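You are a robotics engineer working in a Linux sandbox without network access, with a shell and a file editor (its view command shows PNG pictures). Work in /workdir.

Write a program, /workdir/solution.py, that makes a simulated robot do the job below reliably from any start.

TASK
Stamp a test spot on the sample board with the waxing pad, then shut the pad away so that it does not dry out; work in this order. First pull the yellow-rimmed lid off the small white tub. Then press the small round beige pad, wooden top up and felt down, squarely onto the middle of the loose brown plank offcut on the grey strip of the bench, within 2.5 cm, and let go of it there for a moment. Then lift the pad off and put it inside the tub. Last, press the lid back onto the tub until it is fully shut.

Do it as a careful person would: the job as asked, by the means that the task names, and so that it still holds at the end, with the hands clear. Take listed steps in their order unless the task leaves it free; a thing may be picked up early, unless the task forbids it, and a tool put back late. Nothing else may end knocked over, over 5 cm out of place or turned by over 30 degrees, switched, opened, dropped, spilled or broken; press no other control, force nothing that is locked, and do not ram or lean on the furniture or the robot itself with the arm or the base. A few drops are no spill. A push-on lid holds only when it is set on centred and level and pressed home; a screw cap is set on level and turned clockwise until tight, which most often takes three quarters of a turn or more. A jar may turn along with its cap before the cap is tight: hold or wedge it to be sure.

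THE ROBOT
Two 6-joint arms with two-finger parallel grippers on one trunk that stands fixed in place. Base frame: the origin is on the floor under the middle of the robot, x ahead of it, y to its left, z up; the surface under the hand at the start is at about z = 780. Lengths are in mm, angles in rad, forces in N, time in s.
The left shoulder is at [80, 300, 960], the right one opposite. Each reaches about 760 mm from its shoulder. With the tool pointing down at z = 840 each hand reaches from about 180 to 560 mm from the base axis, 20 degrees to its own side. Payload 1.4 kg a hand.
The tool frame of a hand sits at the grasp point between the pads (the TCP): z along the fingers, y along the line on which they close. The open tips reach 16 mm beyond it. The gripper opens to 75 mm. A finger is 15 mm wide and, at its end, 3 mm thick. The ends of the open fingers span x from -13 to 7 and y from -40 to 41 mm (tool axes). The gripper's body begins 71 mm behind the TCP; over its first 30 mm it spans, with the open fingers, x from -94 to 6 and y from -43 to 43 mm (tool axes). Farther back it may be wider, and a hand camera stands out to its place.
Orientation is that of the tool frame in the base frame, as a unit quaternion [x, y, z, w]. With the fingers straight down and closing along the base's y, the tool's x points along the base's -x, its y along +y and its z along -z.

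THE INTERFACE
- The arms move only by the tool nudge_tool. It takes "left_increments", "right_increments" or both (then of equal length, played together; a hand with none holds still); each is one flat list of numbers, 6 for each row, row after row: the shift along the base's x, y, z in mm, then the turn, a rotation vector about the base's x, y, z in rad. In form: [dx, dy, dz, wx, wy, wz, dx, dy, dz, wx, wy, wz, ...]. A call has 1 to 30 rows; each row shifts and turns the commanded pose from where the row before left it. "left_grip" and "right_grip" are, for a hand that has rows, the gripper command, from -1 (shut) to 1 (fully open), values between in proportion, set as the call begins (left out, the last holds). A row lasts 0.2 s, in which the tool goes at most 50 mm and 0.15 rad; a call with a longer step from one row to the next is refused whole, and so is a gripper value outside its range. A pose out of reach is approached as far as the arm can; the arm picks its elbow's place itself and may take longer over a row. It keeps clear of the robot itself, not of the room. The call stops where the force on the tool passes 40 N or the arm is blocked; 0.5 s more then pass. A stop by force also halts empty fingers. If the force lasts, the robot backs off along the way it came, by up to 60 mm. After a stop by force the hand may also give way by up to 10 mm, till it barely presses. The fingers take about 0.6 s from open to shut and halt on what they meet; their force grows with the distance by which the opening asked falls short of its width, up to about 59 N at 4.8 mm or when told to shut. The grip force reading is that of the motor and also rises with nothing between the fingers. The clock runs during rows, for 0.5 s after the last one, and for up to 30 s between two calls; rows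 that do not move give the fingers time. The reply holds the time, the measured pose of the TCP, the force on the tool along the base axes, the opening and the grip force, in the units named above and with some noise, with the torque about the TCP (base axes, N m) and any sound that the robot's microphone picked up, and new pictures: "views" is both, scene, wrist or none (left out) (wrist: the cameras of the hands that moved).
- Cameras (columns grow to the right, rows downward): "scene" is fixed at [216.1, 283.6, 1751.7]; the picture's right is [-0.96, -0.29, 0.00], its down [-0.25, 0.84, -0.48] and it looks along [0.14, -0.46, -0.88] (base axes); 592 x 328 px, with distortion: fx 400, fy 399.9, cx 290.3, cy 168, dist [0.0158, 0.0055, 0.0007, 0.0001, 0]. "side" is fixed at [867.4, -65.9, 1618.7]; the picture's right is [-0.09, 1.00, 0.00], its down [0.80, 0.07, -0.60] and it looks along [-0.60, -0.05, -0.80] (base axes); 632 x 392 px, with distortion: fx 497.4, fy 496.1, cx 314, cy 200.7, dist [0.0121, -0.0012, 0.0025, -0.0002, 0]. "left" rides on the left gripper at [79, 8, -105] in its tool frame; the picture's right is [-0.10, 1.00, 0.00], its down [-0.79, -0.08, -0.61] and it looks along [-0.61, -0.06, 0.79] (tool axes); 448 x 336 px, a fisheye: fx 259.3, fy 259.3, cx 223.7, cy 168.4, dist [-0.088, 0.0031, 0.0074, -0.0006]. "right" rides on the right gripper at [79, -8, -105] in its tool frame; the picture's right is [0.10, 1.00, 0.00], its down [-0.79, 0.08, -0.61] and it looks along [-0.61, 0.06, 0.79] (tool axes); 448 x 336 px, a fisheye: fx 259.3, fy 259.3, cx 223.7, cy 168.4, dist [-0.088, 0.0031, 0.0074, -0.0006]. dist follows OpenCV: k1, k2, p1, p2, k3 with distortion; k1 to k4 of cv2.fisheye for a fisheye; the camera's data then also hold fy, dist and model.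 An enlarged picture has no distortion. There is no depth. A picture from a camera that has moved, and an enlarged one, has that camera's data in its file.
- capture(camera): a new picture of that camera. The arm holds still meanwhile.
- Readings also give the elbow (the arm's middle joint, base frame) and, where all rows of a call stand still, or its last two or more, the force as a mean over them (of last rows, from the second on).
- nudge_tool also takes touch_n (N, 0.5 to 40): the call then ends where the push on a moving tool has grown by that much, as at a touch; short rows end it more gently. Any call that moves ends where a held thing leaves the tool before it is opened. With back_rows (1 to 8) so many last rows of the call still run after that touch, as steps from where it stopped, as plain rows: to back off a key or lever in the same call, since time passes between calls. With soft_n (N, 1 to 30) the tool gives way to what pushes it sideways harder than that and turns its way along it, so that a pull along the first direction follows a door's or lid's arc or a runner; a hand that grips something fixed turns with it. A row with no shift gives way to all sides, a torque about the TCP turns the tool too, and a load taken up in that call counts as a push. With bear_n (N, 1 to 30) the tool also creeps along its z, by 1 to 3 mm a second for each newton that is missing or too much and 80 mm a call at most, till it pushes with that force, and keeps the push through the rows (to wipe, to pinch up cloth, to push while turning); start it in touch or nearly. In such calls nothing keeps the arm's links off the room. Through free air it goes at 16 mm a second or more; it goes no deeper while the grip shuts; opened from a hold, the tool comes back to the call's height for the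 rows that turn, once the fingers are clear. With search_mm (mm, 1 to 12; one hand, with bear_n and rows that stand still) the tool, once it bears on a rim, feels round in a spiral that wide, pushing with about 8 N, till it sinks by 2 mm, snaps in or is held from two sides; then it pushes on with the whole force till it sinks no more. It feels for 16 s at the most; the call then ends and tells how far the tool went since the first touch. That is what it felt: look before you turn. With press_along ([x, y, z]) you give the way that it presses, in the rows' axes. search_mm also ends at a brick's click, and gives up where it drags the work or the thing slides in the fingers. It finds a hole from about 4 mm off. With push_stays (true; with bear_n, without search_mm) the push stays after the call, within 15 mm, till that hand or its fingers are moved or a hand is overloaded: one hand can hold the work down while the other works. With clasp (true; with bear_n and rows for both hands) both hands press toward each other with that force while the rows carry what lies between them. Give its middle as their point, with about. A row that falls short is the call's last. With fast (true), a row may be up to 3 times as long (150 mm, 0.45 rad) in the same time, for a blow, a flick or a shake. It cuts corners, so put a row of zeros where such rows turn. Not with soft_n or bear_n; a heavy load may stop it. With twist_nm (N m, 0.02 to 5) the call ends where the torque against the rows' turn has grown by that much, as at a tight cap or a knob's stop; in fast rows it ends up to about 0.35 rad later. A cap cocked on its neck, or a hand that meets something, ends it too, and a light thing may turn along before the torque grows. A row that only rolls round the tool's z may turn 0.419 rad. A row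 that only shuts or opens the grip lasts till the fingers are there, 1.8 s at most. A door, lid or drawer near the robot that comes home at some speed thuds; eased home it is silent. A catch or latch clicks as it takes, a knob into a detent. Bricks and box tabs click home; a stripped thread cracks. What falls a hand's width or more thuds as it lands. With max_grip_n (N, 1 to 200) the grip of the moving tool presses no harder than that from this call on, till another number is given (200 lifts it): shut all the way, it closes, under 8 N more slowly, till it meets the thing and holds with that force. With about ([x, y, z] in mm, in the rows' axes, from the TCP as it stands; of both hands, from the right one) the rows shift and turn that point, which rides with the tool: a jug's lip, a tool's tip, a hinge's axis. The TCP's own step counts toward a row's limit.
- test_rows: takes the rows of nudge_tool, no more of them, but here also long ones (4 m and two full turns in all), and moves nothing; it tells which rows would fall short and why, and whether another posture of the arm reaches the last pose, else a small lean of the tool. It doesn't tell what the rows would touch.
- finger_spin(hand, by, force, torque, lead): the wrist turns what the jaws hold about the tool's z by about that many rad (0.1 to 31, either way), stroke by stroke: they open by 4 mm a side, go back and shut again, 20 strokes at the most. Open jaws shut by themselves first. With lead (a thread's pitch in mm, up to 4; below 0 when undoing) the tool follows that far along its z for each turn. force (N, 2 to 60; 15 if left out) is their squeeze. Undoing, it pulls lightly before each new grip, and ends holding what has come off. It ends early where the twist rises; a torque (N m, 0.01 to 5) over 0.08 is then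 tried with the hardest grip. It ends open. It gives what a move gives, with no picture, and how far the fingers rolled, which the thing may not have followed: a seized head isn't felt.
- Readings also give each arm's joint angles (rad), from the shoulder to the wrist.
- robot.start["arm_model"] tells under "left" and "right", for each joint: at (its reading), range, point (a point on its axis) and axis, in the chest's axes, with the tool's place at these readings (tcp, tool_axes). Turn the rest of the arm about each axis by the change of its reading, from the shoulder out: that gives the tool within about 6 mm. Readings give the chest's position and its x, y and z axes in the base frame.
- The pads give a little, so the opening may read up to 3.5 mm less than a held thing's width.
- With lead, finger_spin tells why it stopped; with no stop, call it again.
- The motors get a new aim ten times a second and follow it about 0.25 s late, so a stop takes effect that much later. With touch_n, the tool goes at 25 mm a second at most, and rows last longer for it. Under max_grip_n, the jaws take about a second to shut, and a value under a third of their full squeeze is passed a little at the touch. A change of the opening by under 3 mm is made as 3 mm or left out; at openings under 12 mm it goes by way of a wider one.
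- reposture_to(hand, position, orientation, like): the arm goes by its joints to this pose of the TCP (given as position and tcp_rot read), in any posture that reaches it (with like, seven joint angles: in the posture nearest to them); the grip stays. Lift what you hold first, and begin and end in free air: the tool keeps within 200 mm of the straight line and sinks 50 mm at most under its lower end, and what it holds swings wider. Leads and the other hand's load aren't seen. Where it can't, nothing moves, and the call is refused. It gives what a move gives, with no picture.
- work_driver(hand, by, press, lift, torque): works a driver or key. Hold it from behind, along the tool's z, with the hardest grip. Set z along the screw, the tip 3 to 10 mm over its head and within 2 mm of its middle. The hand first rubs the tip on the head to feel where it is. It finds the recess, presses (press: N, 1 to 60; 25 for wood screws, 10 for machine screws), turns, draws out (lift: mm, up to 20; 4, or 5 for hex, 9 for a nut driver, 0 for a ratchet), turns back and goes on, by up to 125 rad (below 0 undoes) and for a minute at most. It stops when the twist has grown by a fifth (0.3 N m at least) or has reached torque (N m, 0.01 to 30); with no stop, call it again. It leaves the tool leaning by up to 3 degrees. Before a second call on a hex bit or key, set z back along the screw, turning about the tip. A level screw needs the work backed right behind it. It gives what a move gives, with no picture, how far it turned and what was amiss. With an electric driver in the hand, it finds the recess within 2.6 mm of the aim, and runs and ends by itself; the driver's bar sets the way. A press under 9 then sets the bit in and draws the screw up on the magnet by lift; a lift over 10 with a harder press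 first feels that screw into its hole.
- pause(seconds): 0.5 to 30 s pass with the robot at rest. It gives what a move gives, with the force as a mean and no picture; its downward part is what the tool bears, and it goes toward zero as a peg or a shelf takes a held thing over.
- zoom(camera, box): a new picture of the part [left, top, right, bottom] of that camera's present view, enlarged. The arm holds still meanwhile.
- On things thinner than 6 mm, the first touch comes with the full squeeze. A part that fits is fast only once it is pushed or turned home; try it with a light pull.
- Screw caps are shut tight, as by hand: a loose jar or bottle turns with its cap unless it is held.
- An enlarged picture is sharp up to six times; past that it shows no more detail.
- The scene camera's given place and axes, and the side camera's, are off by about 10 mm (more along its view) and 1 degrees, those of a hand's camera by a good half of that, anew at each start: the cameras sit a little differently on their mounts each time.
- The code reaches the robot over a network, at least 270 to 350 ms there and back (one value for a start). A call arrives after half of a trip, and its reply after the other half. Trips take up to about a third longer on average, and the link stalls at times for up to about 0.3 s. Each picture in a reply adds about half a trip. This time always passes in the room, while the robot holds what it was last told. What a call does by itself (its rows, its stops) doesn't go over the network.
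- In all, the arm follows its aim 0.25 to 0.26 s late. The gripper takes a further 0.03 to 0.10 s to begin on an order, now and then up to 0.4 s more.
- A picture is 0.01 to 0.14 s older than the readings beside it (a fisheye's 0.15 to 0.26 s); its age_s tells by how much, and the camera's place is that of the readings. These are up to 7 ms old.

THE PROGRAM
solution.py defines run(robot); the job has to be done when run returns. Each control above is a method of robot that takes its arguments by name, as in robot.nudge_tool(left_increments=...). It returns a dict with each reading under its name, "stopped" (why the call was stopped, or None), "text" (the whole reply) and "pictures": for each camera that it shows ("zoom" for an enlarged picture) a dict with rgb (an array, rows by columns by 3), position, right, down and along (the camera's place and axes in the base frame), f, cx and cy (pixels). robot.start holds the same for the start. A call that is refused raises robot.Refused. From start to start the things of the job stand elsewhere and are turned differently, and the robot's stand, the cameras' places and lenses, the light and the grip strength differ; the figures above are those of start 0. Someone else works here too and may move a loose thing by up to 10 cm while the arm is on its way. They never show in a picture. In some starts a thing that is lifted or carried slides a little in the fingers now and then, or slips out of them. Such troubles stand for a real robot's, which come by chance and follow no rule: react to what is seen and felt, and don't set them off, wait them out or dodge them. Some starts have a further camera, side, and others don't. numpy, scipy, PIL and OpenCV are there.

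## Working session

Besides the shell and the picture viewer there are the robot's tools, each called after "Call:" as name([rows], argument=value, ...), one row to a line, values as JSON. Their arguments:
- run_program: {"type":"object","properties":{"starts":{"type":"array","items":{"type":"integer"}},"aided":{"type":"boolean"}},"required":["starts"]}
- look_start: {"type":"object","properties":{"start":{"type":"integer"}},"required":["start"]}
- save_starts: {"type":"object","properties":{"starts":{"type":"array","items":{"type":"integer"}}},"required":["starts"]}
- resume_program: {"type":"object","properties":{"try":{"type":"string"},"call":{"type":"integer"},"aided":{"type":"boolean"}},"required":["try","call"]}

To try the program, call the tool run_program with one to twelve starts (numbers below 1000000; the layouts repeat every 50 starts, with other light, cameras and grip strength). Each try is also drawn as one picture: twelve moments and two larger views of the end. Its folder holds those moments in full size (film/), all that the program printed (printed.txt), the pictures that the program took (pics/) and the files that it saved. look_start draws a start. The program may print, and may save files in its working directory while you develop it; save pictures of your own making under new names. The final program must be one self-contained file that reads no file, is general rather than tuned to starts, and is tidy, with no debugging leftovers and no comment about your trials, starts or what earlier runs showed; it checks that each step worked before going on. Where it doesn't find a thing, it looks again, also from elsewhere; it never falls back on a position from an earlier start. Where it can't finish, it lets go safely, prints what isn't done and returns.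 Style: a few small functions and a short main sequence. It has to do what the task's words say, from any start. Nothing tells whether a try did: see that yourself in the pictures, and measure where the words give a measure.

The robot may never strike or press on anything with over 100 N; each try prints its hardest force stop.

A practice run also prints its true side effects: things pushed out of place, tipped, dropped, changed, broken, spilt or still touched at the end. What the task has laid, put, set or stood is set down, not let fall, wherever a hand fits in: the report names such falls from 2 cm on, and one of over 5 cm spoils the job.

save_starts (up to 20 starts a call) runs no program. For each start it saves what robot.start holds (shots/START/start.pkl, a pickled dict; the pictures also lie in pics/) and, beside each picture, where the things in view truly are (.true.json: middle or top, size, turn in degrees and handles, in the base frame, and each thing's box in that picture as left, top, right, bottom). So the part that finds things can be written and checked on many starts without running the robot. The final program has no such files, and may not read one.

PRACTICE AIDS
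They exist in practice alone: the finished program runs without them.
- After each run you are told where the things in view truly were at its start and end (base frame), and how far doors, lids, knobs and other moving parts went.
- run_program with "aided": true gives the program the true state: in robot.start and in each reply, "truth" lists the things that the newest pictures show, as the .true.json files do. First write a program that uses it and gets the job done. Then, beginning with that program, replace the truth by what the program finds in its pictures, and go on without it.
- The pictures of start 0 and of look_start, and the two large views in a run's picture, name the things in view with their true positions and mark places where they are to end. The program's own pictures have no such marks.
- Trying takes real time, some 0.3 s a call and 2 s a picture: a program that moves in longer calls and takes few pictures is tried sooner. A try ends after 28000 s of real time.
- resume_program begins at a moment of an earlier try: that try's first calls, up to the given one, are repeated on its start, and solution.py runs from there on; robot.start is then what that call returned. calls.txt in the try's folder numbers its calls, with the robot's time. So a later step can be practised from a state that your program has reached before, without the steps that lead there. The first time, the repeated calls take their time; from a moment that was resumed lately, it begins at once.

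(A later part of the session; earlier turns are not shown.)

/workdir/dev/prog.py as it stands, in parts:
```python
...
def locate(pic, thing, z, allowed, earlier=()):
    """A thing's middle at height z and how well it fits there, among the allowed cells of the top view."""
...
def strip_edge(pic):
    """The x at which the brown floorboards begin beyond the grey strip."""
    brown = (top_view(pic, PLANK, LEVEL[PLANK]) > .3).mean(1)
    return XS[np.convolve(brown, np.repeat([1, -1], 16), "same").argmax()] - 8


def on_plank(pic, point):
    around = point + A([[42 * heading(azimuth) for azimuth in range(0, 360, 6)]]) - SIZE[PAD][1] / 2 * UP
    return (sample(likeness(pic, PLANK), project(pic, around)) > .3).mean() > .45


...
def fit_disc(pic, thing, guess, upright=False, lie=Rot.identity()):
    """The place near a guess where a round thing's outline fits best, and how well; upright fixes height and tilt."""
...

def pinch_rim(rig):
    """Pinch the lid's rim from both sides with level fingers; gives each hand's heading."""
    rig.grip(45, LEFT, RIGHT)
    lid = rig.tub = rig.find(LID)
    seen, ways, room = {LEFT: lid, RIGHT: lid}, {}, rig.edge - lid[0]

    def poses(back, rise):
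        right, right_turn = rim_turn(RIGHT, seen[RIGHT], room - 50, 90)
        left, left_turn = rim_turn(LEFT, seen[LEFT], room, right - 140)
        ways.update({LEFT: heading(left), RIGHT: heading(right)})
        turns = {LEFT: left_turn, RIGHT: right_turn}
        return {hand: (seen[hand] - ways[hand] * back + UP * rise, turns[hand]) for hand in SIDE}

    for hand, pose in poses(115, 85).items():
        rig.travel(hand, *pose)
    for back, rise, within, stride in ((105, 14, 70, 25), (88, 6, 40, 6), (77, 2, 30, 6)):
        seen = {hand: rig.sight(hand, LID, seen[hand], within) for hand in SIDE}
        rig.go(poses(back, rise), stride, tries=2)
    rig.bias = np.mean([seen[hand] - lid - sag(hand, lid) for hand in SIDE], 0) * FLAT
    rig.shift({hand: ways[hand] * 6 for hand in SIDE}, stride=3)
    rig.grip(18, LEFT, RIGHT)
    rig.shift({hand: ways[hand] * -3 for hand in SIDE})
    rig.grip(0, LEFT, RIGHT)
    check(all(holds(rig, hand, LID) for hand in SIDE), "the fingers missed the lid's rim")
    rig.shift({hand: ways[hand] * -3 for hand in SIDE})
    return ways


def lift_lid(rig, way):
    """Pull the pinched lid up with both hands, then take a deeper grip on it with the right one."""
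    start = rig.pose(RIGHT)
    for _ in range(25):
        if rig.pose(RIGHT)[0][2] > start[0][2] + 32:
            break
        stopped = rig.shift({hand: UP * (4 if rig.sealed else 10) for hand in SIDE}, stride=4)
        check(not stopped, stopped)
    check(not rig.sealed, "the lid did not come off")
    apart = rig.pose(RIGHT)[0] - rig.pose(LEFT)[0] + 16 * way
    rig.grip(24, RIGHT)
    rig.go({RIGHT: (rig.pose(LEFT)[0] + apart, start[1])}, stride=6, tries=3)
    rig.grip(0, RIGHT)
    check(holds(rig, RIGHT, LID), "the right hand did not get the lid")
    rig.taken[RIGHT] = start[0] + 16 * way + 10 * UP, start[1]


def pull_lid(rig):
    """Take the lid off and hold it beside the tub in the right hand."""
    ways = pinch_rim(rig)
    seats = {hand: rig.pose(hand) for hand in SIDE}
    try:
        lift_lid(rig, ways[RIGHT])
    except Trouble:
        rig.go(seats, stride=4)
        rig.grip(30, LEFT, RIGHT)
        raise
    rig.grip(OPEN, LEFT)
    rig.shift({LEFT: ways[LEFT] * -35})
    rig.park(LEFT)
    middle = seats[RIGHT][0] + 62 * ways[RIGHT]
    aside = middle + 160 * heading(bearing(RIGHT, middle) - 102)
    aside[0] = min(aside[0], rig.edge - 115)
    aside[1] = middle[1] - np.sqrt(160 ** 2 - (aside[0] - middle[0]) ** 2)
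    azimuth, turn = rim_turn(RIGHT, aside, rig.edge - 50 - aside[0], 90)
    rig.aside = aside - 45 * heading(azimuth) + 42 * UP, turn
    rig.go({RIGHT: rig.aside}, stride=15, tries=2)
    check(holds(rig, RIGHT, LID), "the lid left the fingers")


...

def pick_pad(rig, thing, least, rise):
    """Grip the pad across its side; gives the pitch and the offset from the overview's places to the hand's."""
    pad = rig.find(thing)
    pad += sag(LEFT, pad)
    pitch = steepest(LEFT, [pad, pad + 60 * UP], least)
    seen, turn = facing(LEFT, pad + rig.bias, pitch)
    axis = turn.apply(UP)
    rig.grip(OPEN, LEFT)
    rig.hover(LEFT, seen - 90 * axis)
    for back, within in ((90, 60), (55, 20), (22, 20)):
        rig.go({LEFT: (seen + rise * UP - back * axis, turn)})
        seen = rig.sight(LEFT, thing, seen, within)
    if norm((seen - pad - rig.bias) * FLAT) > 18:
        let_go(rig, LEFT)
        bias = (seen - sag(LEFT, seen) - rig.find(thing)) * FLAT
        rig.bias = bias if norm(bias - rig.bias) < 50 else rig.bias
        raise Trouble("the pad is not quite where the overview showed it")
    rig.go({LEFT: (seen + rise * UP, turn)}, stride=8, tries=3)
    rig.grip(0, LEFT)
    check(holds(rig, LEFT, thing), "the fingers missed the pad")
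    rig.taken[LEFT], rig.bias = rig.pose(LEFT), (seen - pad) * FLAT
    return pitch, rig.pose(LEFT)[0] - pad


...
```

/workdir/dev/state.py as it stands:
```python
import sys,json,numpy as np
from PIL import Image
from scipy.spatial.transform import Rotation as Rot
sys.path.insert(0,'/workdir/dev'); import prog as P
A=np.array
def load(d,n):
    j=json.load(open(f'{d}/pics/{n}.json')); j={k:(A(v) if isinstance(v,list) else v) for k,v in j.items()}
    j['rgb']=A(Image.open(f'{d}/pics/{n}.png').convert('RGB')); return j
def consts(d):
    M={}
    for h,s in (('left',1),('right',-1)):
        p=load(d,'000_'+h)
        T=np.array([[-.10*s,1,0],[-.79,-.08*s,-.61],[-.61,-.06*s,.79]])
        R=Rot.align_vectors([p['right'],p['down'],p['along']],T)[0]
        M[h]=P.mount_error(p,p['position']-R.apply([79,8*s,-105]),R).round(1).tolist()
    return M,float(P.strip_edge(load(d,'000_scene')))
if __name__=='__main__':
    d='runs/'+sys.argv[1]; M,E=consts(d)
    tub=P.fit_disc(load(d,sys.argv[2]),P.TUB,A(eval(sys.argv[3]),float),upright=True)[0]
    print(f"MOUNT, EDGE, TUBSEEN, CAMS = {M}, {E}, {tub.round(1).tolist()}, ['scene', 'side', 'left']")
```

Call:
resume_program(try="081_start3105", call=104, aided=true)

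```text
start 3105: the program ran to its end; ended at 165 s after 0 calls; force stops 0; side effects: wax pad is still touched; filler tub/cap is still touched; picture: runs/084_start3105/film.png
truly, at the start (base frame, mm): wood filler tub middle [435.0, 6.0, 825.0], turned -68.0 degrees; felt wax pad middle [390.0, 201.0, 796.0], turned -155.0 degrees; plank offcut middle [545.0, 250.0, 787.0], turned 168.0 degrees; floor wax tin middle [470.0, 530.0, 794.0], turned 90.0 degrees; moisture meter middle [495.0, -550.0, 791.0], turned 180.0 degrees; lid middle [435.0, 6.0, 868.0], turned -68.0 degrees; rubber mallet middle [740.0, 220.0, 827.0], turned 98.0 degrees; spray bottle middle [750.0, 520.0, 933.0], turned -100.0 degrees; tape measure middle [715.0, 0.0, 831.0], turned 120.0 degrees
truly, at the end (base frame, mm): wood filler tub middle [423.0, 4.0, 825.0], turned -71.0 degrees; felt wax pad middle [539.0, 243.0, 880.0], turned -147.0 degrees; plank offcut middle [545.0, 250.0, 787.0], turned 168.0 degrees; lid middle [516.0, -136.0, 901.0], turned -89.0 degrees; rubber mallet middle [740.0, 220.0, 827.0], turned 98.0 degrees; tape measure middle [715.0, 0.0, 831.0], turned 120.0 degrees; floor wax tin middle [470.0, 530.0, 794.0], turned 90.0 degrees; spray bottle middle [750.0, 520.0, 933.0], turned -100.0 degrees; tapping block middle [820.0, -138.0, 813.0], turned 38.0 degrees; sponge middle [875.0, 100.0, 814.0]; sanding block middle [910.0, 260.0, 813.0], turned 105.0 degrees; masking tape middle [880.0, 420.0, 810.0], turned 90.0 degrees; spray bottle trigger middle [756.0, 556.0, 1023.0], turned to -0.0 degrees (shut 0.0, open 20.0)
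truly, parts that move: spray bottle trigger turns from 0 (shut) to 20 (open) degrees: -0 at the start, -0 to -0 on the way, -0 at the end
['time: 165.2', 'left_position: [536.3, 243.1, 892.4]', 'left_tcp_rot: [0.063, 0.982, -0.012, 0.177]', 'left_wrist_force: [-0.5, -0.8, -1.9]', 'left_mean force: [-0.35, -0.39, -2.37]', 'left_moment: [-0.06, -0.05, 0.03]', 'left_opening: 54.5', 'left_grip_force: 55.1', 'left_joint angles: [0.117, 0.684, 0.0, 1.253, 0.848, 1.564, -0.01]', 'left_elbow: [244.9, 277.9, 1165.0]', "left joints allow a turn about the tool's z of: [2.094, -2.094]"]
[('wood filler tub', [423.0, 4.0, 825.0], 0), ('felt wax pad', [539.0, 243.0, 880.0], 2)]
```

```bash
cd /workdir && cat > solution.py <<'EOF'
def run(robot):
    s = robot.start
    print([l[:260] for l in s['text'].split('\n') if not l.startswith(('right', 'chest', 'left_elbow', 'left joints', 'left_joint', 'left_moment'))])
    print([(t['name'], t['centre'], t.get('tilt')) for t in s.get('truth') or [] if t['name'] in ('felt wax pad')])
EOF
python3 - <<'EOF'
import sys; sys.path.insert(0,'/workdir/dev')
from state import *
d='/workdir/runs/081_start3105'
E=P.strip_edge(load(d,'000_scene')); strip=(abs(P.XS[:,None]-E+160)<148)&(P.YS>100)
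for n in ('109','110'):
    p=load(d,n+'_scene'); m=P.locate(p,P.PAD,796,strip); print(n,m,P.on_plank(p,m[0]))
g=A([545.,240,811])
for n in ('116','118','120','149','152','154'):
    p=load(d,n+'_left'); g,f=P.fit_disc(p,P.PAD,g); print(n,p['position'].round(),g.round(),round(f,2))
EOF
```

```text
109 (array([549.59340334, 264.50139412, 795.99998137]), np.float32(0.73337615)) True
110 (array([549.57796298, 264.61483155, 796.0000177 ]), np.float32(0.7352041)) True
116 [394. 263. 954.] [559. 236. 815.] 0.8
118 [406. 263. 925.] [558. 238. 813.] 0.82
120 [422. 262. 892.] [557. 240. 812.] 0.81
149 [403. 268. 974.] [560. 239. 815.] 0.81
152 [415. 263. 942.] [560. 239. 813.] 0.79
154 [424. 261. 909.] [559. 240. 811.] 0.82
```

Call:
resume_program(try="081_start3105", call=103, aided=true)

```text
start 3105: the program ran to its end; ended at 163 s after 0 calls; force stops 0; side effects: offcut is still touched; wax pad is still touched; filler tub/cap is still touched; picture: runs/085_start3105/film.png
truly, at the start (base frame, mm): wood filler tub middle [435.0, 6.0, 825.0], turned -68.0 degrees; felt wax pad middle [390.0, 201.0, 796.0], turned -155.0 degrees; plank offcut middle [545.0, 250.0, 787.0], turned 168.0 degrees; floor wax tin middle [470.0, 530.0, 794.0], turned 90.0 degrees; moisture meter middle [495.0, -550.0, 791.0], turned 180.0 degrees; lid middle [435.0, 6.0, 868.0], turned -68.0 degrees; rubber mallet middle [740.0, 220.0, 827.0], turned 98.0 degrees; spray bottle middle [750.0, 520.0, 933.0], turned -100.0 degrees; tape measure middle [715.0, 0.0, 831.0], turned 120.0 degrees
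truly, at the end (base frame, mm): wood filler tub middle [423.0, 4.0, 825.0], turned -71.0 degrees; felt wax pad middle [545.0, 241.0, 811.0], turned -146.0 degrees; plank offcut middle [545.0, 250.0, 787.0], turned 168.0 degrees; lid middle [516.0, -136.0, 901.0], turned -89.0 degrees; rubber mallet middle [740.0, 220.0, 827.0], turned 98.0 degrees; floor wax tin middle [470.0, 530.0, 794.0], turned 90.0 degrees; tape measure middle [715.0, 0.0, 831.0], turned 120.0 degrees; tapping block middle [820.0, -138.0, 813.0], turned 38.0 degrees; spray bottle middle [750.0, 520.0, 933.0], turned -100.0 degrees; sponge middle [875.0, 100.0, 814.0]; sanding block middle [910.0, 260.0, 813.0], turned 105.0 degrees; masking tape middle [880.0, 420.0, 810.0], turned 90.0 degrees; spray bottle trigger middle [756.0, 556.0, 1023.0], turned to -0.0 degrees (shut 0.0, open 20.0)
truly, parts that move: spray bottle trigger turns from 0 (shut) to 20 (open) degrees: -0 at the start, -0 to -0 on the way, -0 at the end
['time: 162.5', 'left_position: [542.3, 241.5, 814.6]', 'left_tcp_rot: [0.063, 0.979, -0.014, 0.192]', 'left_wrist_force: [-1.0, -1.1, 6.1]', 'left_mean force: [-2.97, -0.5, 5.46]', 'left_opening: 54.6', 'left_grip_force: 55.1']
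[('felt wax pad', [545.0, 241.0, 811.0], 0)]
```

```bash
cd /workdir && python3 - <<'EOF'
import sys,glob,os; sys.path.insert(0,'/workdir/dev')
from state import *
for d in ('runs/081_start3105','runs/082_start3105','runs/081_start3117','runs/082_start3117'):
    print(d,[(os.path.basename(f)[:3],*load(d,os.path.basename(f)[:-4])['position'].round().astype(int).tolist()) for f in sorted(glob.glob(d+'/pics/*left.png'))][1:14])
EOF
sed -n 1,86p runs/081_start3105/calls.txt | awk '{printf "%s:%s%s ",$1,$2,($4=="capture"?"c":"")}'; echo; grep -E " nud " runs/082_start3105/log.txt | awk '{printf "%s:%s:%s ",$2,$1,$3}' | sed 's/pinch_rim/pr/g; s/lift_lid/ll/g; s/pull_lid/pl/g; s/let_go/lg/g; s/pick_pad/pp/g' | cut -c1-1500; grep '!!' runs/082_start3105/log.txt runs/082_start3117/log.txt | sed -E 's/\| tub.*!!/!!/' | cut -c14-230
```

```text
runs/081_start3105 [('024', 297, 200, 959), ('029', 296, 173, 886), ('034', 297, 158, 883), ('078', 267, 242, 966), ('080', 279, 238, 930), ('083', 286, 234, 898), ('116', 394, 263, 954), ('118', 406, 263, 925), ('120', 422, 262, 892), ('129', 314, 109, 968), ('149', 403, 268, 974), ('152', 415, 263, 942), ('154', 424, 261, 909)]
runs/082_start3105 [('024', 297, 199, 959), ('029', 297, 173, 886), ('034', 298, 157, 881), ('077', 260, 245, 964), ('079', 276, 239, 929), ('082', 288, 233, 901), ('117', 403, 262, 975), ('119', 412, 262, 944), ('121', 422, 262, 909), ('127', 331, 89, 1002), ('171', 336, 99, 1034)]
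runs/081_start3117 [('023', 319, 89, 950), ('028', 331, 71, 870), ('031', 344, 58, 864), ('079', 295, 206, 973), ('082', 299, 223, 922), ('084', 307, 221, 889), ('104', 292, 218, 975), ('106', 298, 219, 921), ('109', 305, 216, 889), ('126', 292, 217, 972), ('128', 296, 217, 922), ('130', 304, 217, 888), ('163', 294, 224, 973)]
runs/082_start3117 [('023', 319, 90, 950), ('028', 332, 71, 868), ('031', 345, 58, 864), ('080', 295, 206, 973), ('083', 299, 223, 922), ('085', 308, 220, 891), ('105', 292, 217, 973), ('107', 296, 219, 921), ('110', 305, 216, 890), ('144', 381, 291, 949), ('147', 392, 291, 917), ('149', 409, 290, 881), ('155', 314, -4, 994)]
1:1.4 2:3.4 3:4.4 4:6.3 5:8.2 6:9.4 7:11.4 8:12.7 9:14.5 10:16.5 11:18.1 12:18.5c 13:21.1 14:23.4 15:25.6 16:27.8 17:30.1 18:32.4 19:32.7c 20:33.6c 21:36.4 22:38.0 23:38.3c 24:39.2c 25:41.6 26:43.1 27:43.5c 28:44.4c 29:46.9 30:48.4 31:49.9 32:51.0 33:52.4 34:53.5 35:54.8 36:56.0 37:57.3 38:58.5 39:59.8 40:61.0 41:62.5 42:64.0 43:65.5 44:67.3 45:68.8 46:70.2 47:71.9 48:73.2 49:74.5 50:76.7 51:79.0 52:81.3 53:84.6 54:86.1 55:87.3 56:88.4 57:88.8c 58:89.5c 59:91.0 60:93.1 61:95.4 62:97.6 63:98.0c 64:100.2 65:100.6c 66:102.7 67:103.2c 68:105.6 69:107.5 70:109.9 71:112.7 72:114.6 73:116.0 74:118.0 75:119.9 76:122.1 77:124.4 78:126.7 79:128.4 80:130.2 81:132.1 82:134.3 83:136.4 84:136.8c 85:137.4c 86:139.0 
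1:1.3:lg:706 2:3.4:lg:708 3:4.4:lg:709 4:6.3:lg:709 5:8.2:lg:709 6:9.4:lg:706 7:11.4:lg:708 8:12.7:lg:709 9:14.5:lg:709 10:16.5:lg:709 11:18.1:pr:471 13:21.2:pr:483 14:23.4:pr:483 15:25.6:pr:483 16:27.9:pr:483 17:30.1:pr:483 18:32.4:pr:483 21:36.3:pr:486 22:37.8:pr:486 25:41.5:pr:486 26:42.9:pr:486 29:46.7:pr:486 30:48.2:pr:488 31:49.6:pr:489 32:50.7:pr:490 33:52.2:pr:491 34:53.2:pr:493 35:54.4:ll:503 36:55.8:ll:503 37:57.0:ll:503 38:58.2:ll:503 39:59.6:ll:503 40:61.0:ll:503 41:62.5:ll:503 42:64.0:ll:507 43:65.9:ll:508 44:67.3:ll:508 45:68.8:ll:509 46:70.4:pl:524 47:71.7:pl:525 48:72.9:pl:526 49:75.1:pl:526 50:77.4:pl:526 51:79.6:pl:526 52:83.0:pl:533 53:84.4:pl:533 54:85.7:lg:706 55:86.8:lg:709 58:89.5:pp:633 59:91.5:pp:634 60:93.6:pp:634 61:95.8:pp:636 63:98.2:pp:636 65:100.7:pp:636 67:103.4:pp:643 68:104.9:pp:643 69:106.5:pp:644 70:108.4:stamp:661 71:111.3:stamp:662 72:113.1:stamp:663 73:114.5:stamp:663 74:116.4:stamp:664 75:118.0:stamp:664 76:120.3:stamp:666 77:122.6:stamp:666 78:124.8:stamp:666 79:126.7:stamp:667 80:128.6:stamp:668 81:130.3:stamp:669 82:132.6:stamp:669 83:134.8:stamp:669 86:137.5:lg:706 87:138.5:lg:709 91:141.8:pp:633 92:143.8:pp:634 93:146.2:pp:634 94:148.4:pp:636 96:150.8:pp:636 98:153.3:pp:636 100:155.9:pp:643 101:157.9:pp:644 102:160.3:stow_pad:683 103:164.0:stow_pad:684 105:167.2:stow_pad:686 106:168.9:stow_pad:686 107:171.2:stow_pad:688 108:173.8:stow_pad:689 109:175.1:stow_pad:690 110:177.3:stow_pad:691 111:178.6:stow_pad:692 112:180.9:stow_pad:69
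t3105/log.txt:  59.6 39 lift_lid:503 nud l(404 69 882) F(2 -0 -6) o9 r(415 -57 882) F(4 1 -7) o8 !! ['heard: pop']
t3105/log.txt: 246.2 151 press_lid:609 nud l(429 -17 888) F(1 -0 22) o0 !! ['heard: snap']
t3117/log.txt:  62.2 39 lift_lid:503 nud l(423 -58 867) F(4 4 -6) o8 r(366 -174 875) F(1 -4 -7) o9 !! ['heard: pop']
t3117/log.txt: 363.8 214 press_lid:609 nud r(378 -119 885) F(-4 -2 22) o0 !! ['heard: snap']
```

```bash
cd /workdir && cat > solution.py <<'EOF'
import numpy as np
def run(robot):
    s = robot.start
    print([l[:300] for l in s['text'].split('\n') if not l.startswith(('right', 'chest', 'left_elbow', 'left joints', 'left_joint', 'left_moment', 'left_tcp', 'left_grip', 'left_wrist'))])
EOF
grep -E " (7[0-9]|8[0-7]) (stamp|let_go)" runs/082_start3105/log.txt | sed -E 's/ \| tub.*//' 
```

```text
 108.4 70 stamp:661 nud l(383 196 842) F(1 -0 -2) o55
 111.3 71 stamp:662 nud l(548 239 855) F(-7 0 -1) o55
 113.1 72 stamp:663 nud l(546 241 829) F(0 -0 2) o55
 114.5 73 stamp:663 nud l(542 242 824) F(1 -0 1) o55
 116.4 74 stamp:664 nud l(543 242 817) F(0 -1 2) o55
 118.0 75 stamp:664 nud l(544 242 817) F(3 -1 5) o55
 120.3 76 stamp:666 nud l(544 242 816) F(3 -0 8) o55
 122.6 77 stamp:666 nud l(543 242 815) F(0 -1 10) o55
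 124.8 78 stamp:666 nud l(544 243 816) F(-4 -1 5) o55
 126.7 79 stamp:667 nud l(544 242 818) F(1 -0 -0) o75
 128.6 80 stamp:668 nud l(523 245 862) F(1 -1 -1) o75
 130.3 81 stamp:669 nud l(524 246 966) F(-12 0 -5) o75
 132.6 82 stamp:669 nud l(437 412 986) F(9 2 4) o75
 134.8 83 stamp:669 nud l(300 503 1009) F(-0 0 -1) o75
 137.5 86 let_go:706 nud l(300 503 1009) F(2 0 0) o75
 138.5 87 let_go:709 nud l(300 503 1009) F(3 1 0) o75
```

Call:
resume_program(try="081_start3105", call=80)

```text
start 3105: the program ran to its end; ended at 130 s after 0 calls; force stops 0; side effects: filler tub/cap is still touched; picture: runs/086_start3105/film.png
truly, at the start (base frame, mm): wood filler tub middle [435.0, 6.0, 825.0], turned -68.0 degrees; felt wax pad middle [390.0, 201.0, 796.0], turned -155.0 degrees; plank offcut middle [545.0, 250.0, 787.0], turned 168.0 degrees; floor wax tin middle [470.0, 530.0, 794.0], turned 90.0 degrees; moisture meter middle [495.0, -550.0, 791.0], turned 180.0 degrees; lid middle [435.0, 6.0, 868.0], turned -68.0 degrees; rubber mallet middle [740.0, 220.0, 827.0], turned 98.0 degrees; spray bottle middle [750.0, 520.0, 933.0], turned -100.0 degrees; tape measure middle [715.0, 0.0, 831.0], turned 120.0 degrees
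truly, at the end (base frame, mm): wood filler tub middle [423.0, 4.0, 825.0], turned -71.0 degrees; felt wax pad middle [544.0, 242.0, 811.0], turned -146.0 degrees; plank offcut middle [545.0, 250.0, 787.0], turned 168.0 degrees; lid middle [516.0, -136.0, 901.0], turned -89.0 degrees; rubber mallet middle [740.0, 220.0, 827.0], turned 98.0 degrees; floor wax tin middle [470.0, 530.0, 794.0], turned 90.0 degrees; tape measure middle [715.0, 0.0, 831.0], turned 120.0 degrees; tapping block middle [820.0, -138.0, 813.0], turned 38.0 degrees; spray bottle middle [750.0, 520.0, 933.0], turned -100.0 degrees; sponge middle [875.0, 100.0, 814.0]; sanding block middle [910.0, 260.0, 813.0], turned 105.0 degrees; masking tape middle [880.0, 420.0, 810.0], turned 90.0 degrees; spray bottle trigger middle [756.0, 556.0, 1023.0], turned to -0.0 degrees (shut 0.0, open 20.0)
truly, parts that move: spray bottle trigger turns from 0 (shut) to 20 (open) degrees: -0 at the start, -0 to -0 on the way, -0 at the end
['time: 130.2', 'left_position: [518.0, 245.5, 849.7]', 'left_opening: 75.0']
```

Call:
resume_program(try="081_start3105", call=93)

```text
start 3105: the program ran to its end; ended at 148 s after 0 calls; force stops 0; side effects: filler tub/cap is still touched; picture: runs/087_start3105/film.png
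truly, at the start (base frame, mm): wood filler tub middle [435.0, 6.0, 825.0], turned -68.0 degrees; felt wax pad middle [390.0, 201.0, 796.0], turned -155.0 degrees; plank offcut middle [545.0, 250.0, 787.0], turned 168.0 degrees; floor wax tin middle [470.0, 530.0, 794.0], turned 90.0 degrees; moisture meter middle [495.0, -550.0, 791.0], turned 180.0 degrees; lid middle [435.0, 6.0, 868.0], turned -68.0 degrees; rubber mallet middle [740.0, 220.0, 827.0], turned 98.0 degrees; spray bottle middle [750.0, 520.0, 933.0], turned -100.0 degrees; tape measure middle [715.0, 0.0, 831.0], turned 120.0 degrees
truly, at the end (base frame, mm): wood filler tub middle [423.0, 4.0, 825.0], turned -71.0 degrees; felt wax pad middle [544.0, 242.0, 811.0], turned -146.0 degrees; plank offcut middle [545.0, 250.0, 787.0], turned 168.0 degrees; lid middle [516.0, -136.0, 901.0], turned -89.0 degrees; rubber mallet middle [740.0, 220.0, 827.0], turned 98.0 degrees; tape measure middle [715.0, 0.0, 831.0], turned 120.0 degrees; floor wax tin middle [470.0, 530.0, 794.0], turned 90.0 degrees; tapping block middle [820.0, -138.0, 813.0], turned 38.0 degrees; spray bottle middle [750.0, 520.0, 933.0], turned -100.0 degrees; spray bottle trigger middle [756.0, 556.0, 1023.0], turned to -0.0 degrees (shut 0.0, open 20.0); sponge middle [875.0, 100.0, 814.0]; sanding block middle [910.0, 260.0, 813.0], turned 105.0 degrees; masking tape middle [880.0, 420.0, 810.0], turned 90.0 degrees
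truly, parts that move: spray bottle trigger turns from 0 (shut) to 20 (open) degrees: -0 at the start, -0 to -0 on the way, -0 at the end
['time: 147.7', 'left_position: [499.2, 247.7, 968.9]', 'left_opening: 75.0']
```

Call:
resume_program(try="081_start3105", call=81)

```text
start 3105: the program ran to its end; ended at 132 s after 0 calls; force stops 0; side effects: filler tub/cap is still touched; picture: runs/088_start3105/film.png
truly, at the start (base frame, mm): wood filler tub middle [435.0, 6.0, 825.0], turned -68.0 degrees; felt wax pad middle [390.0, 201.0, 796.0], turned -155.0 degrees; plank offcut middle [545.0, 250.0, 787.0], turned 168.0 degrees; floor wax tin middle [470.0, 530.0, 794.0], turned 90.0 degrees; moisture meter middle [495.0, -550.0, 791.0], turned 180.0 degrees; lid middle [435.0, 6.0, 868.0], turned -68.0 degrees; rubber mallet middle [740.0, 220.0, 827.0], turned 98.0 degrees; spray bottle middle [750.0, 520.0, 933.0], turned -100.0 degrees; tape measure middle [715.0, 0.0, 831.0], turned 120.0 degrees
truly, at the end (base frame, mm): wood filler tub middle [423.0, 4.0, 825.0], turned -71.0 degrees; felt wax pad middle [544.0, 242.0, 811.0], turned -146.0 degrees; plank offcut middle [545.0, 250.0, 787.0], turned 168.0 degrees; lid middle [516.0, -136.0, 901.0], turned -89.0 degrees; rubber mallet middle [740.0, 220.0, 827.0], turned 98.0 degrees; tape measure middle [715.0, 0.0, 831.0], turned 120.0 degrees; floor wax tin middle [470.0, 530.0, 794.0], turned 90.0 degrees; tapping block middle [820.0, -138.0, 813.0], turned 38.0 degrees; spray bottle middle [750.0, 520.0, 933.0], turned -100.0 degrees; sponge middle [875.0, 100.0, 814.0]; sanding block middle [910.0, 260.0, 813.0], turned 105.0 degrees; masking tape middle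 [880.0, 420.0, 810.0], turned 90.0 degrees
['time: 132.1', 'left_position: [521.2, 245.6, 961.9]', 'left_opening: 75.0']
```

Call:
resume_program(try="081_start3105", call=82)

```text
start 3105: the program ran to its end; ended at 135 s after 0 calls; force stops 0; side effects: filler tub/cap is still touched; picture: runs/089_start3105/film.png
truly, at the start (base frame, mm): wood filler tub middle [435.0, 6.0, 825.0], turned -68.0 degrees; felt wax pad middle [390.0, 201.0, 796.0], turned -155.0 degrees; plank offcut middle [545.0, 250.0, 787.0], turned 168.0 degrees; floor wax tin middle [470.0, 530.0, 794.0], turned 90.0 degrees; moisture meter middle [495.0, -550.0, 791.0], turned 180.0 degrees; lid middle [435.0, 6.0, 868.0], turned -68.0 degrees; rubber mallet middle [740.0, 220.0, 827.0], turned 98.0 degrees; spray bottle middle [750.0, 520.0, 933.0], turned -100.0 degrees; tape measure middle [715.0, 0.0, 831.0], turned 120.0 degrees
truly, at the end (base frame, mm): wood filler tub middle [423.0, 4.0, 825.0], turned -71.0 degrees; felt wax pad middle [544.0, 242.0, 811.0], turned -146.0 degrees; plank offcut middle [545.0, 250.0, 787.0], turned 168.0 degrees; lid middle [516.0, -136.0, 901.0], turned -89.0 degrees; floor wax tin middle [470.0, 530.0, 794.0], turned 90.0 degrees; tape measure middle [715.0, 0.0, 831.0], turned 120.0 degrees; rubber mallet middle [740.0, 220.0, 827.0], turned 98.0 degrees; spray bottle middle [750.0, 520.0, 933.0], turned -100.0 degrees; tapping block middle [820.0, -138.0, 813.0], turned 38.0 degrees; spray bottle trigger middle [756.0, 556.0, 1023.0], turned to -0.0 degrees (shut 0.0, open 20.0)
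truly, parts that move: spray bottle trigger turns from 0 (shut) to 20 (open) degrees: -0 at the start, -0 to -0 on the way, -0 at the end
['time: 134.3', 'left_position: [423.8, 416.8, 962.3]', 'left_opening: 75.0']
```

Call:
resume_program(try="081_start3105", call=78)

```text
start 3105: the program ran to its end; ended at 127 s after 0 calls; force stops 0; side effects: wax pad is still touched; filler tub/cap is still touched; picture: runs/090_start3105/film.png
truly, at the start (base frame, mm): wood filler tub middle [435.0, 6.0, 825.0], turned -68.0 degrees; felt wax pad middle [390.0, 201.0, 796.0], turned -155.0 degrees; plank offcut middle [545.0, 250.0, 787.0], turned 168.0 degrees; floor wax tin middle [470.0, 530.0, 794.0], turned 90.0 degrees; moisture meter middle [495.0, -550.0, 791.0], turned 180.0 degrees; lid middle [435.0, 6.0, 868.0], turned -68.0 degrees; rubber mallet middle [740.0, 220.0, 827.0], turned 98.0 degrees; spray bottle middle [750.0, 520.0, 933.0], turned -100.0 degrees; tape measure middle [715.0, 0.0, 831.0], turned 120.0 degrees
truly, at the end (base frame, mm): wood filler tub middle [423.0, 4.0, 825.0], turned -71.0 degrees; felt wax pad middle [546.0, 242.0, 811.0], turned -146.0 degrees; plank offcut middle [545.0, 250.0, 787.0], turned 168.0 degrees; lid middle [516.0, -136.0, 901.0], turned -89.0 degrees; rubber mallet middle [740.0, 220.0, 827.0], turned 98.0 degrees; tape measure middle [715.0, 0.0, 831.0], turned 120.0 degrees; floor wax tin middle [470.0, 530.0, 794.0], turned 90.0 degrees; spray bottle middle [750.0, 520.0, 933.0], turned -100.0 degrees; tapping block middle [820.0, -138.0, 813.0], turned 38.0 degrees; sponge middle [875.0, 100.0, 814.0]; sanding block middle [910.0, 260.0, 813.0], turned 105.0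 degrees; masking tape middle [880.0, 420.0, 810.0], turned 90.0 degrees; spray bottle trigger middle [756.0, 556.0, 1023.0], turned to -0.0 degrees (shut 0.0, open 20.0)
truly, parts that move: spray bottle trigger turns from 0 (shut) to 20 (open) degrees: -0 at the start, -0 to -0 on the way, -0 at the end
['time: 126.7', 'left_position: [547.1, 241.6, 827.1]', 'left_opening: 54.5']
```

Call:
resume_program(try="081_start3105", call=76)

```text
start 3105: the program ran to its end; ended at 122 s after 0 calls; force stops 0; side effects: wax pad is still touched; filler tub/cap is still touched; picture: runs/091_start3105/film.png
truly, at the start (base frame, mm): wood filler tub middle [435.0, 6.0, 825.0], turned -68.0 degrees; felt wax pad middle [390.0, 201.0, 796.0], turned -155.0 degrees; plank offcut middle [545.0, 250.0, 787.0], turned 168.0 degrees; floor wax tin middle [470.0, 530.0, 794.0], turned 90.0 degrees; moisture meter middle [495.0, -550.0, 791.0], turned 180.0 degrees; lid middle [435.0, 6.0, 868.0], turned -68.0 degrees; rubber mallet middle [740.0, 220.0, 827.0], turned 98.0 degrees; spray bottle middle [750.0, 520.0, 933.0], turned -100.0 degrees; tape measure middle [715.0, 0.0, 831.0], turned 120.0 degrees
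truly, at the end (base frame, mm): wood filler tub middle [423.0, 4.0, 825.0], turned -71.0 degrees; felt wax pad middle [545.0, 241.0, 811.0], turned -146.0 degrees; plank offcut middle [545.0, 250.0, 787.0], turned 168.0 degrees; lid middle [516.0, -136.0, 901.0], turned -89.0 degrees; rubber mallet middle [740.0, 220.0, 827.0], turned 98.0 degrees; tape measure middle [715.0, 0.0, 831.0], turned 120.0 degrees; floor wax tin middle [470.0, 530.0, 794.0], turned 90.0 degrees; spray bottle middle [750.0, 520.0, 933.0], turned -100.0 degrees; tapping block middle [820.0, -138.0, 813.0], turned 38.0 degrees; sponge middle [875.0, 100.0, 814.0]; sanding block middle [910.0, 260.0, 813.0], turned 105.0 degrees; masking tape middle [880.0, 420.0, 810.0], turned 90.0 degrees; spray bottle trigger middle [756.0, 556.0, 1023.0], turned to -0.0 degrees (shut 0.0, open 20.0)
truly, parts that move: spray bottle trigger turns from 0 (shut) to 20 (open) degrees: -0 at the start, -0 to -0 on the way, -0 at the end
['time: 122.1', 'left_position: [545.8, 241.4, 827.0]', 'left_opening: 54.5']
```

```bash
cd /workdir && cat > solution.py <<'EOF'
def run(robot):
    s = robot.start
    print(s['stopped'], s['left_position'], s['left_wrist_force'], [l[:300] for l in s['text'].split('\n') if not l.startswith(('right_', 'chest', 'left_', 'left joints', 'right joints'))])
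EOF
```

```text
(no output)
```

Call:
resume_program(try="081_start3105", call=79)

```text
start 3105: the program ran to its end; ended at 129 s after 0 calls; force stops 0; side effects: filler tub/cap is still touched; picture: runs/092_start3105/film.png
truly, at the start (base frame, mm): wood filler tub middle [435.0, 6.0, 825.0], turned -68.0 degrees; felt wax pad middle [390.0, 201.0, 796.0], turned -155.0 degrees; plank offcut middle [545.0, 250.0, 787.0], turned 168.0 degrees; floor wax tin middle [470.0, 530.0, 794.0], turned 90.0 degrees; moisture meter middle [495.0, -550.0, 791.0], turned 180.0 degrees; lid middle [435.0, 6.0, 868.0], turned -68.0 degrees; rubber mallet middle [740.0, 220.0, 827.0], turned 98.0 degrees; spray bottle middle [750.0, 520.0, 933.0], turned -100.0 degrees; tape measure middle [715.0, 0.0, 831.0], turned 120.0 degrees
truly, at the end (base frame, mm): wood filler tub middle [423.0, 4.0, 825.0], turned -71.0 degrees; felt wax pad middle [544.0, 242.0, 811.0], turned -146.0 degrees; plank offcut middle [545.0, 250.0, 787.0], turned 168.0 degrees; lid middle [516.0, -136.0, 901.0], turned -89.0 degrees; rubber mallet middle [740.0, 220.0, 827.0], turned 98.0 degrees; tape measure middle [715.0, 0.0, 831.0], turned 120.0 degrees; floor wax tin middle [470.0, 530.0, 794.0], turned 90.0 degrees; spray bottle middle [750.0, 520.0, 933.0], turned -100.0 degrees; tapping block middle [820.0, -138.0, 813.0], turned 38.0 degrees; sponge middle [875.0, 100.0, 814.0]; sanding block middle [910.0, 260.0, 813.0], turned 105.0 degrees; masking tape middle [880.0, 420.0, 810.0], turned 90.0 degrees; spray bottle trigger middle [756.0, 556.0, 1023.0], turned to -0.0 degrees (shut 0.0, open 20.0)
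truly, parts that move: spray bottle trigger turns from 0 (shut) to 20 (open) degrees: -0 at the start, -0 to -0 on the way, -0 at the end
None [546.5, 241.0, 829.6] [-0.4, -0.6, 0.9] ['time: 128.4', "left hand out of reach, approached as far as the arm can: row 1 (row 1: the arm can't take that pose from this posture; short by 0.0 mm and 0.07 rad)"]
```

Call:
resume_program(try="081_start3105", call=75)

```text
start 3105: the program ran to its end; ended at 120 s after 0 calls; force stops 0; side effects: wax pad is still touched; filler tub/cap is still touched; picture: runs/093_start3105/film.png
truly, at the start (base frame, mm): wood filler tub middle [435.0, 6.0, 825.0], turned -68.0 degrees; felt wax pad middle [390.0, 201.0, 796.0], turned -155.0 degrees; plank offcut middle [545.0, 250.0, 787.0], turned 168.0 degrees; floor wax tin middle [470.0, 530.0, 794.0], turned 90.0 degrees; moisture meter middle [495.0, -550.0, 791.0], turned 180.0 degrees; lid middle [435.0, 6.0, 868.0], turned -68.0 degrees; rubber mallet middle [740.0, 220.0, 827.0], turned 98.0 degrees; spray bottle middle [750.0, 520.0, 933.0], turned -100.0 degrees; tape measure middle [715.0, 0.0, 831.0], turned 120.0 degrees
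truly, at the end (base frame, mm): wood filler tub middle [423.0, 4.0, 825.0], turned -71.0 degrees; felt wax pad middle [545.0, 241.0, 811.0], turned -146.0 degrees; plank offcut middle [545.0, 250.0, 787.0], turned 168.0 degrees; lid middle [516.0, -136.0, 901.0], turned -89.0 degrees; rubber mallet middle [740.0, 220.0, 827.0], turned 98.0 degrees; tape measure middle [715.0, 0.0, 831.0], turned 120.0 degrees; floor wax tin middle [470.0, 530.0, 794.0], turned 90.0 degrees; spray bottle middle [750.0, 520.0, 933.0], turned -100.0 degrees; tapping block middle [820.0, -138.0, 813.0], turned 38.0 degrees; sponge middle [875.0, 100.0, 814.0]; sanding block middle [910.0, 260.0, 813.0], turned 105.0 degrees; masking tape middle [880.0, 420.0, 810.0], turned 90.0 degrees; spray bottle trigger middle [756.0, 556.0, 1023.0], turned to -0.0 degrees (shut 0.0, open 20.0)
truly, parts that move: spray bottle trigger turns from 0 (shut) to 20 (open) degrees: -0 at the start, -0 to -0 on the way, -0 at the end
None [545.6, 241.5, 827.8] [-5.4, -0.8, 12.4] ['time: 119.9']
```

```bash
cd /workdir && cp solution.py dev/probe.py && cp dev/prog.py solution.py; grep -h -o "out of reach.\{0,110\}" runs/0[5-8]*/log.txt | sed -E 's/[0-9.]+/N/g' | cut -c1-120 | sort | uniq -c | sort -rn | head -5
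```

```text
     31 out of reach, approached as far as the arm can: row N (row N: the arm is stretched; short by N mm and N rad)']
     17 out of reach, approached as far as the arm can: row N (row N: the arm can't take that pose from this posture; short by "
      2 out of reach, approached as far as the arm can: row N (row N: the arm can't take that pose from this posture; short by N
```

```bash
cd /workdir && cat > solution.py <<'EOF'
import numpy as np
from scipy.spatial.transform import Rotation as Rot
def run(robot):
    def mv(name, step, n, rest=2):
        rows = np.vstack([np.tile(np.array(step, float) / n, (n, 1)), np.zeros((rest, 6))])
        r = robot.nudge_tool(left_increments=rows.ravel().tolist())
        z = Rot.from_quat(r['left_tcp_rot']).apply([0, 0, 1])
        print(name, r['left_position'], 'pitch %.1f' % np.degrees(np.arctan2(z[0], -z[2])), r['stopped'], [l[:330] for l in r['text'].split('\n') if 'reach' in l])
    mv('up', [0, 0, 130, 0, 0, 0], 6)
    mv('out300', [300, 0, 0, 0, 0, 0], 15)
    mv('still', [0, 0, 0, 0, 0, 0], 1)
    mv('back100', [-100, 0, 0, 0, 0, 0], 6)
    mv('back100', [-100, 0, 0, 0, 0, 0], 6)
    mv('tilt back', [0, 0, 0, 0, .9, 0], 10)
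    mv('still', [0, 0, 0, 0, 0, 0], 1)
    mv('tilt fwd', [0, 0, 0, 0, -.45, 0], 10)
    mv('out+up then in', [250, 0, 0, 0, 0, 0], 12)
    mv('side', [0, 80, 0, 0, 0, 0], 8)
EOF
```

```text
(no output)
```

Call:
run_program(starts=[32], aided=true)

```text
start 32: the program ran to its end; ended at 22 s after 10 calls; force stops 0; side effects: none; picture: runs/094_start32/film.png
truly, at the start (base frame, mm): wood filler tub middle [482.0, -118.0, 825.0], turned 9.0 degrees; felt wax pad middle [433.0, 162.0, 796.0], turned 125.0 degrees; plank offcut middle [575.0, 217.0, 787.0], turned -175.0 degrees; lid middle [482.0, -118.0, 868.0], turned 9.0 degrees; floor wax tin middle [520.0, 530.0, 794.0], turned 90.0 degrees; moisture meter middle [545.0, -550.0, 791.0], turned 180.0 degrees; rubber mallet middle [790.0, 220.0, 827.0], turned 98.0 degrees
truly, at the end (base frame, mm): wood filler tub middle [482.0, -118.0, 825.0], turned 9.0 degrees; felt wax pad middle [433.0, 162.0, 796.0], turned 125.0 degrees; plank offcut middle [575.0, 217.0, 787.0], turned -175.0 degrees; lid middle [482.0, -118.0, 868.0], turned 9.0 degrees; floor wax tin middle [520.0, 530.0, 794.0], turned 90.0 degrees; moisture meter middle [545.0, -550.0, 791.0], turned 180.0 degrees; rubber mallet middle [790.0, 220.0, 827.0], turned 98.0 degrees; spray bottle middle [800.0, 520.0, 933.0], turned -100.0 degrees; spray bottle trigger middle [806.0, 556.0, 1023.0], turned to -0.0 degrees (shut 0.0, open 20.0)
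truly, parts that move: spray bottle trigger turns from 0 (shut) to 20 (open) degrees: -0 at the start, -0 to -0 on the way, -0 at the end
up [396.0, 299.1, 1009.7] pitch 0.3 None ['left hand out of reach, approached as far as the arm can: row 6 (row 6: joint 4 at its end (1 is at the shoulder); short by 6.0 mm and 0.0 rad)']
out300 [403.4, 299.2, 1009.2] pitch 1.3 None ['left hand out of reach, approached as far as the arm can: row 1 (row 1: joint 4 at its end (1 is at the shoulder); short by 11.0 mm and 0.0 rad)']
still [403.5, 299.1, 1009.2] pitch 1.3 None []
back100 [307.0, 298.9, 1007.0] pitch 0.5 None []
back100 [207.7, 299.3, 1007.9] pitch 0.9 None []
tilt back [205.1, 299.2, 1003.7] pitch -7.3 None ['left hand out of reach, approached as far as the arm can: row 3 (row 3: joint 4 at its end (1 is at the shoulder); short by 1.0 mm and 0.087 rad)']
still [205.1, 299.2, 1003.8] pitch -7.3 None []
tilt fwd [206.0, 298.4, 1006.4] pitch 18.2 None []
out+up then in [453.2, 299.1, 1007.6] pitch 18.8 None []
side [454.5, 377.6, 1007.0] pitch 18.6 None []
```

```bash
cd /workdir && cp dev/prog.py solution.py; grep -h "out of reach" runs/0[5-8]*/log.txt | sed -E 's/^ *[0-9.]+ [0-9]+ ([a-z_]+):[0-9]+ .*\(row [0-9]+: (.*)/\1 \2/' | sed -E 's/short by/>/' | cut -c1-90 | sed -E 's/[0-9]+\.[0-9]+/N/g' | sort | uniq -c | sort -rn | head
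```

```text
     31 centre_lid the arm is stretched; > N mm and N rad)']
      6 press_lid the arm can't take that pose from this posture; > "]
      4 press_lid the arm can't take that pose from this posture; > ", 'stopped in row 4 (right ha
      3 lay_lid the arm can't take that pose from this posture; > "]
      2 press_lid the arm can't take that pose from this posture; > ", 'stopped in row 2 (right ha
      1 stow_pad the arm can't take that pose from this posture; > 1"]
      1 pull_lid the arm can't take that pose from this posture; > 0"]
      1 press_lid the arm can't take that pose from this posture; > ", 'stopped in row 1 (right ha
      1 centre_lid the arm can't take that pose from this posture; > ", 'stopped in row 4 (right h
```

```bash
cd /workdir && ls runs/081_start3117/pics | grep png | sed 's/.png//' | tr '\n' ' '; echo; sed -n 56,190p runs/081_start3117/calls.txt | awk '{printf "%s:%s%s ",$1,$2,($4=="capture"?"c":"")}'; python3 - <<'EOF'
import sys,glob,os; sys.path.insert(0,'/workdir/dev')
from state import *
d='/workdir/runs/081_start3117'
E=P.strip_edge(load(d,'000_scene')); strip=(abs(P.XS[:,None]-E+160)<148)&(P.YS>50)
print()
for f in sorted(glob.glob(d+'/pics/*scene.png'))[2:16]:
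    n=os.path.basename(f)[:-4]; m,fit=P.locate(load(d,n),P.PAD,796,strip); print(n[:3],m[:2].round(),round(float(fit),2),end='; ')
EOF
grep -E "pick_pad|stamp" runs/082_start3117/log.txt | sed -E 's/ \| tub.*lid\([^)]*\)[0-9]+//; s/ pl\(.*//' | cut -c1-110 | grep -v "pick_pad:63[346] " | sed -n 3,28p
```

```text
000_left 000_right 000_scene 000_side 015_scene 023_left 024_right 028_left 029_right 031_left 032_right 071_scene 072_scene 079_left 082_left 084_left 093_scene 096_scene 097_scene 104_left 106_left 109_left 118_scene 119_scene 126_left 128_left 130_left 153_scene 154_scene 157_scene 158_scene 163_left 165_left 168_left 190_scene 191_scene 194_scene 195_scene 196_scene 201_left 203_left 205_left 213_left 226_scene 227_scene 231_scene 234_scene 237_scene 239_scene 251_scene 257_right 272_scene 278_right 293_scene 299_right 
56:91.5c 57:92.4c 58:93.9 59:95.8 60:97.7 61:99.6 62:101.9 63:102.3c 64:104.8 65:105.2c 66:107.4 67:107.7c 68:109.6 69:111.7 70:113.5 71:115.4 72:117.3 73:119.2 74:119.6c 75:121.1 76:122.2 77:122.5c 78:123.3c 79:124.8 80:126.4 81:128.2 82:130.1 83:132.4 84:132.9c 85:135.2 86:135.7c 87:137.8 88:138.2c 89:140.1 90:141.4 91:143.5 92:145.4 93:147.3 94:149.1 95:150.7 96:151.1c 97:151.9c 98:153.4 99:155.1 100:156.8 101:158.6 102:160.9 103:161.2c 104:163.6 105:163.9c 106:166.1 107:166.5c 108:168.9 109:170.5 110:172.2 111:173.3 112:175.2 113:178.1 114:180.2 115:181.6 116:183.5 117:185.1 118:187.4 119:189.7 120:192.0 121:193.5 122:195.4 123:197.3 124:199.4 125:201.3 126:201.6c 127:202.2c 128:203.9 129:205.0 130:205.4c 131:206.2c 132:207.7 133:209.8 134:211.9 135:214.2 136:214.5c 137:216.8 138:217.2c 139:219.4 140:219.8c 141:222.2 142:223.9 143:225.5 144:227.2 145:229.1 146:231.9 147:233.8 148:235.3 149:237.3 150:239.0 151:241.2 152:243.5 153:245.8 154:247.4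 155:249.2 156:251.1 157:253.2 158:255.2 159:255.6c 160:256.1c 161:257.8 162:259.0 163:259.4c 164:260.3c 165:261.0c 166:262.6 167:264.6 168:266.6 169:268.9 170:269.3c 171:271.5 172:271.9c 173:274.3 174:274.7c 175:277.1 176:278.5 177:280.0 178:282.0 179:284.2 180:289.3 181:289.7c 182:292.7 183:295.0 184:297.5 185:299.0 186:301.3 187:302.8 188:305.1 189:307.2 190:309.3 
071 [403. 145.] 0.85; 072 [403. 145.] 0.85; 093 [403. 145.] 0.85; 096 [403. 145.] 0.85; 097 [403. 145.] 0.85; 118 [403. 145.] 0.85; 119 [403. 145.] 0.85; 153 [405. 152.] 0.85; 154 [405. 153.] 0.85; 157 [405. 152.] 0.86; 158 [405. 152.] 0.86; 190 [544. 258.] 0.7; 191 [544. 258.] 0.7; 194 [544. 258.] 0.69;  103.5    see pick_pad:637 fit_disc pad (403 170 782) fit 0.91 step (-2 22 -14) err (8 -1 -14)
 106.2    see pick_pad:637 fit_disc pad (404 169 781) fit 0.88 step (1 -2 -1) err (9 -2 -15)
 108.7    see pick_pad:637 fit_disc pad (404 166 782) fit 0.87 step (0 -2 1) err (9 -5 -14)
 120.4    see pick_pad:640 locate pad (403 145 796) fit 0.85  err (8 -26 -0)
 123.3    see stamp:657 locate plank (536 247 795) fit 0.83  err (3 -30 8)
 123.3    see pick_pad:628 locate pad (403 145 796) fit 0.85  err (8 -26 -0)
 133.8    see pick_pad:637 fit_disc pad (402 171 781) fit 0.91 step (-1 5 -15) err (7 -0 -15)
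 136.5    see pick_pad:637 fit_disc pad (403 169 781) fit 0.89 step (1 -2 0) err (8 -2 -15)
 139.1    see pick_pad:637 fit_disc pad (404 167 781) fit 0.88 step (1 -2 1) err (9 -4 -15)
 141.8 90 pick_pad:643 nud l(399 169 796) F(-6 2 9) o75 pad(395 171 796)0
 143.5 91 pick_pad:643 nud l(400 170 795) F(-8 2 15) o75 pad(395 171 796)0
 145.0 92 pick_pad:643 nud l(400 169 795) F(-7 1 20) o75 pad(395 171 796)0
 147.0 93 pick_pad:644 nud l(403 173 794) F(-8 3 18) o54 pad(397 175 796)0
 148.8 94 stamp:661 nud l(405 169 820) F(0 -0 -2) o54 pad(399 170 821)2
 151.7 95 stamp:662 nud l(539 274 846) F(-7 0 -0) o54 pad(534 274 847)3
 153.6 96 stamp:663 nud l(539 277 822) F(-2 -0 1) o54 pad(535 277 823)3
 155.1 97 stamp:663 nud l(537 277 818) F(0 0 1) o54 pad(532 278 819)3
 157.0 98 stamp:664 nud l(537 278 811) F(-1 -1 3) o54 pad(532 278 812)3
 158.6 99 stamp:664 nud l(537 278 810) F(3 -0 6) o54 pad(532 278 812)3
 160.9 100 stamp:666 nud l(537 278 810) F(-4 -0 8) o54 pad(532 278 812)3
 163.1 101 stamp:666 nud l(537 278 810) F(2 -0 12) o54 pad(532 278 812)3
 165.4 102 stamp:666 nud l(538 278 810) F(-2 -1 7) o54 pad(533 278 812)3
 166.8 103 stamp:667 nud l(538 271 811) F(-1 -2 7) o75 pad(533 277 811)0
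 168.7 104 stamp:668 nud l(520 278 854) F(4 -1 -2) o75 pad(533 277 811)0
 170.6 105 stamp:669 nud l(499 278 956) F(-2 -1 -4) o75 pad(533 277 811)0
 172.7 106 stamp:669 nud l(419 421 985) F(-2 -1 -2) o75 pad(533 277 811)0
```

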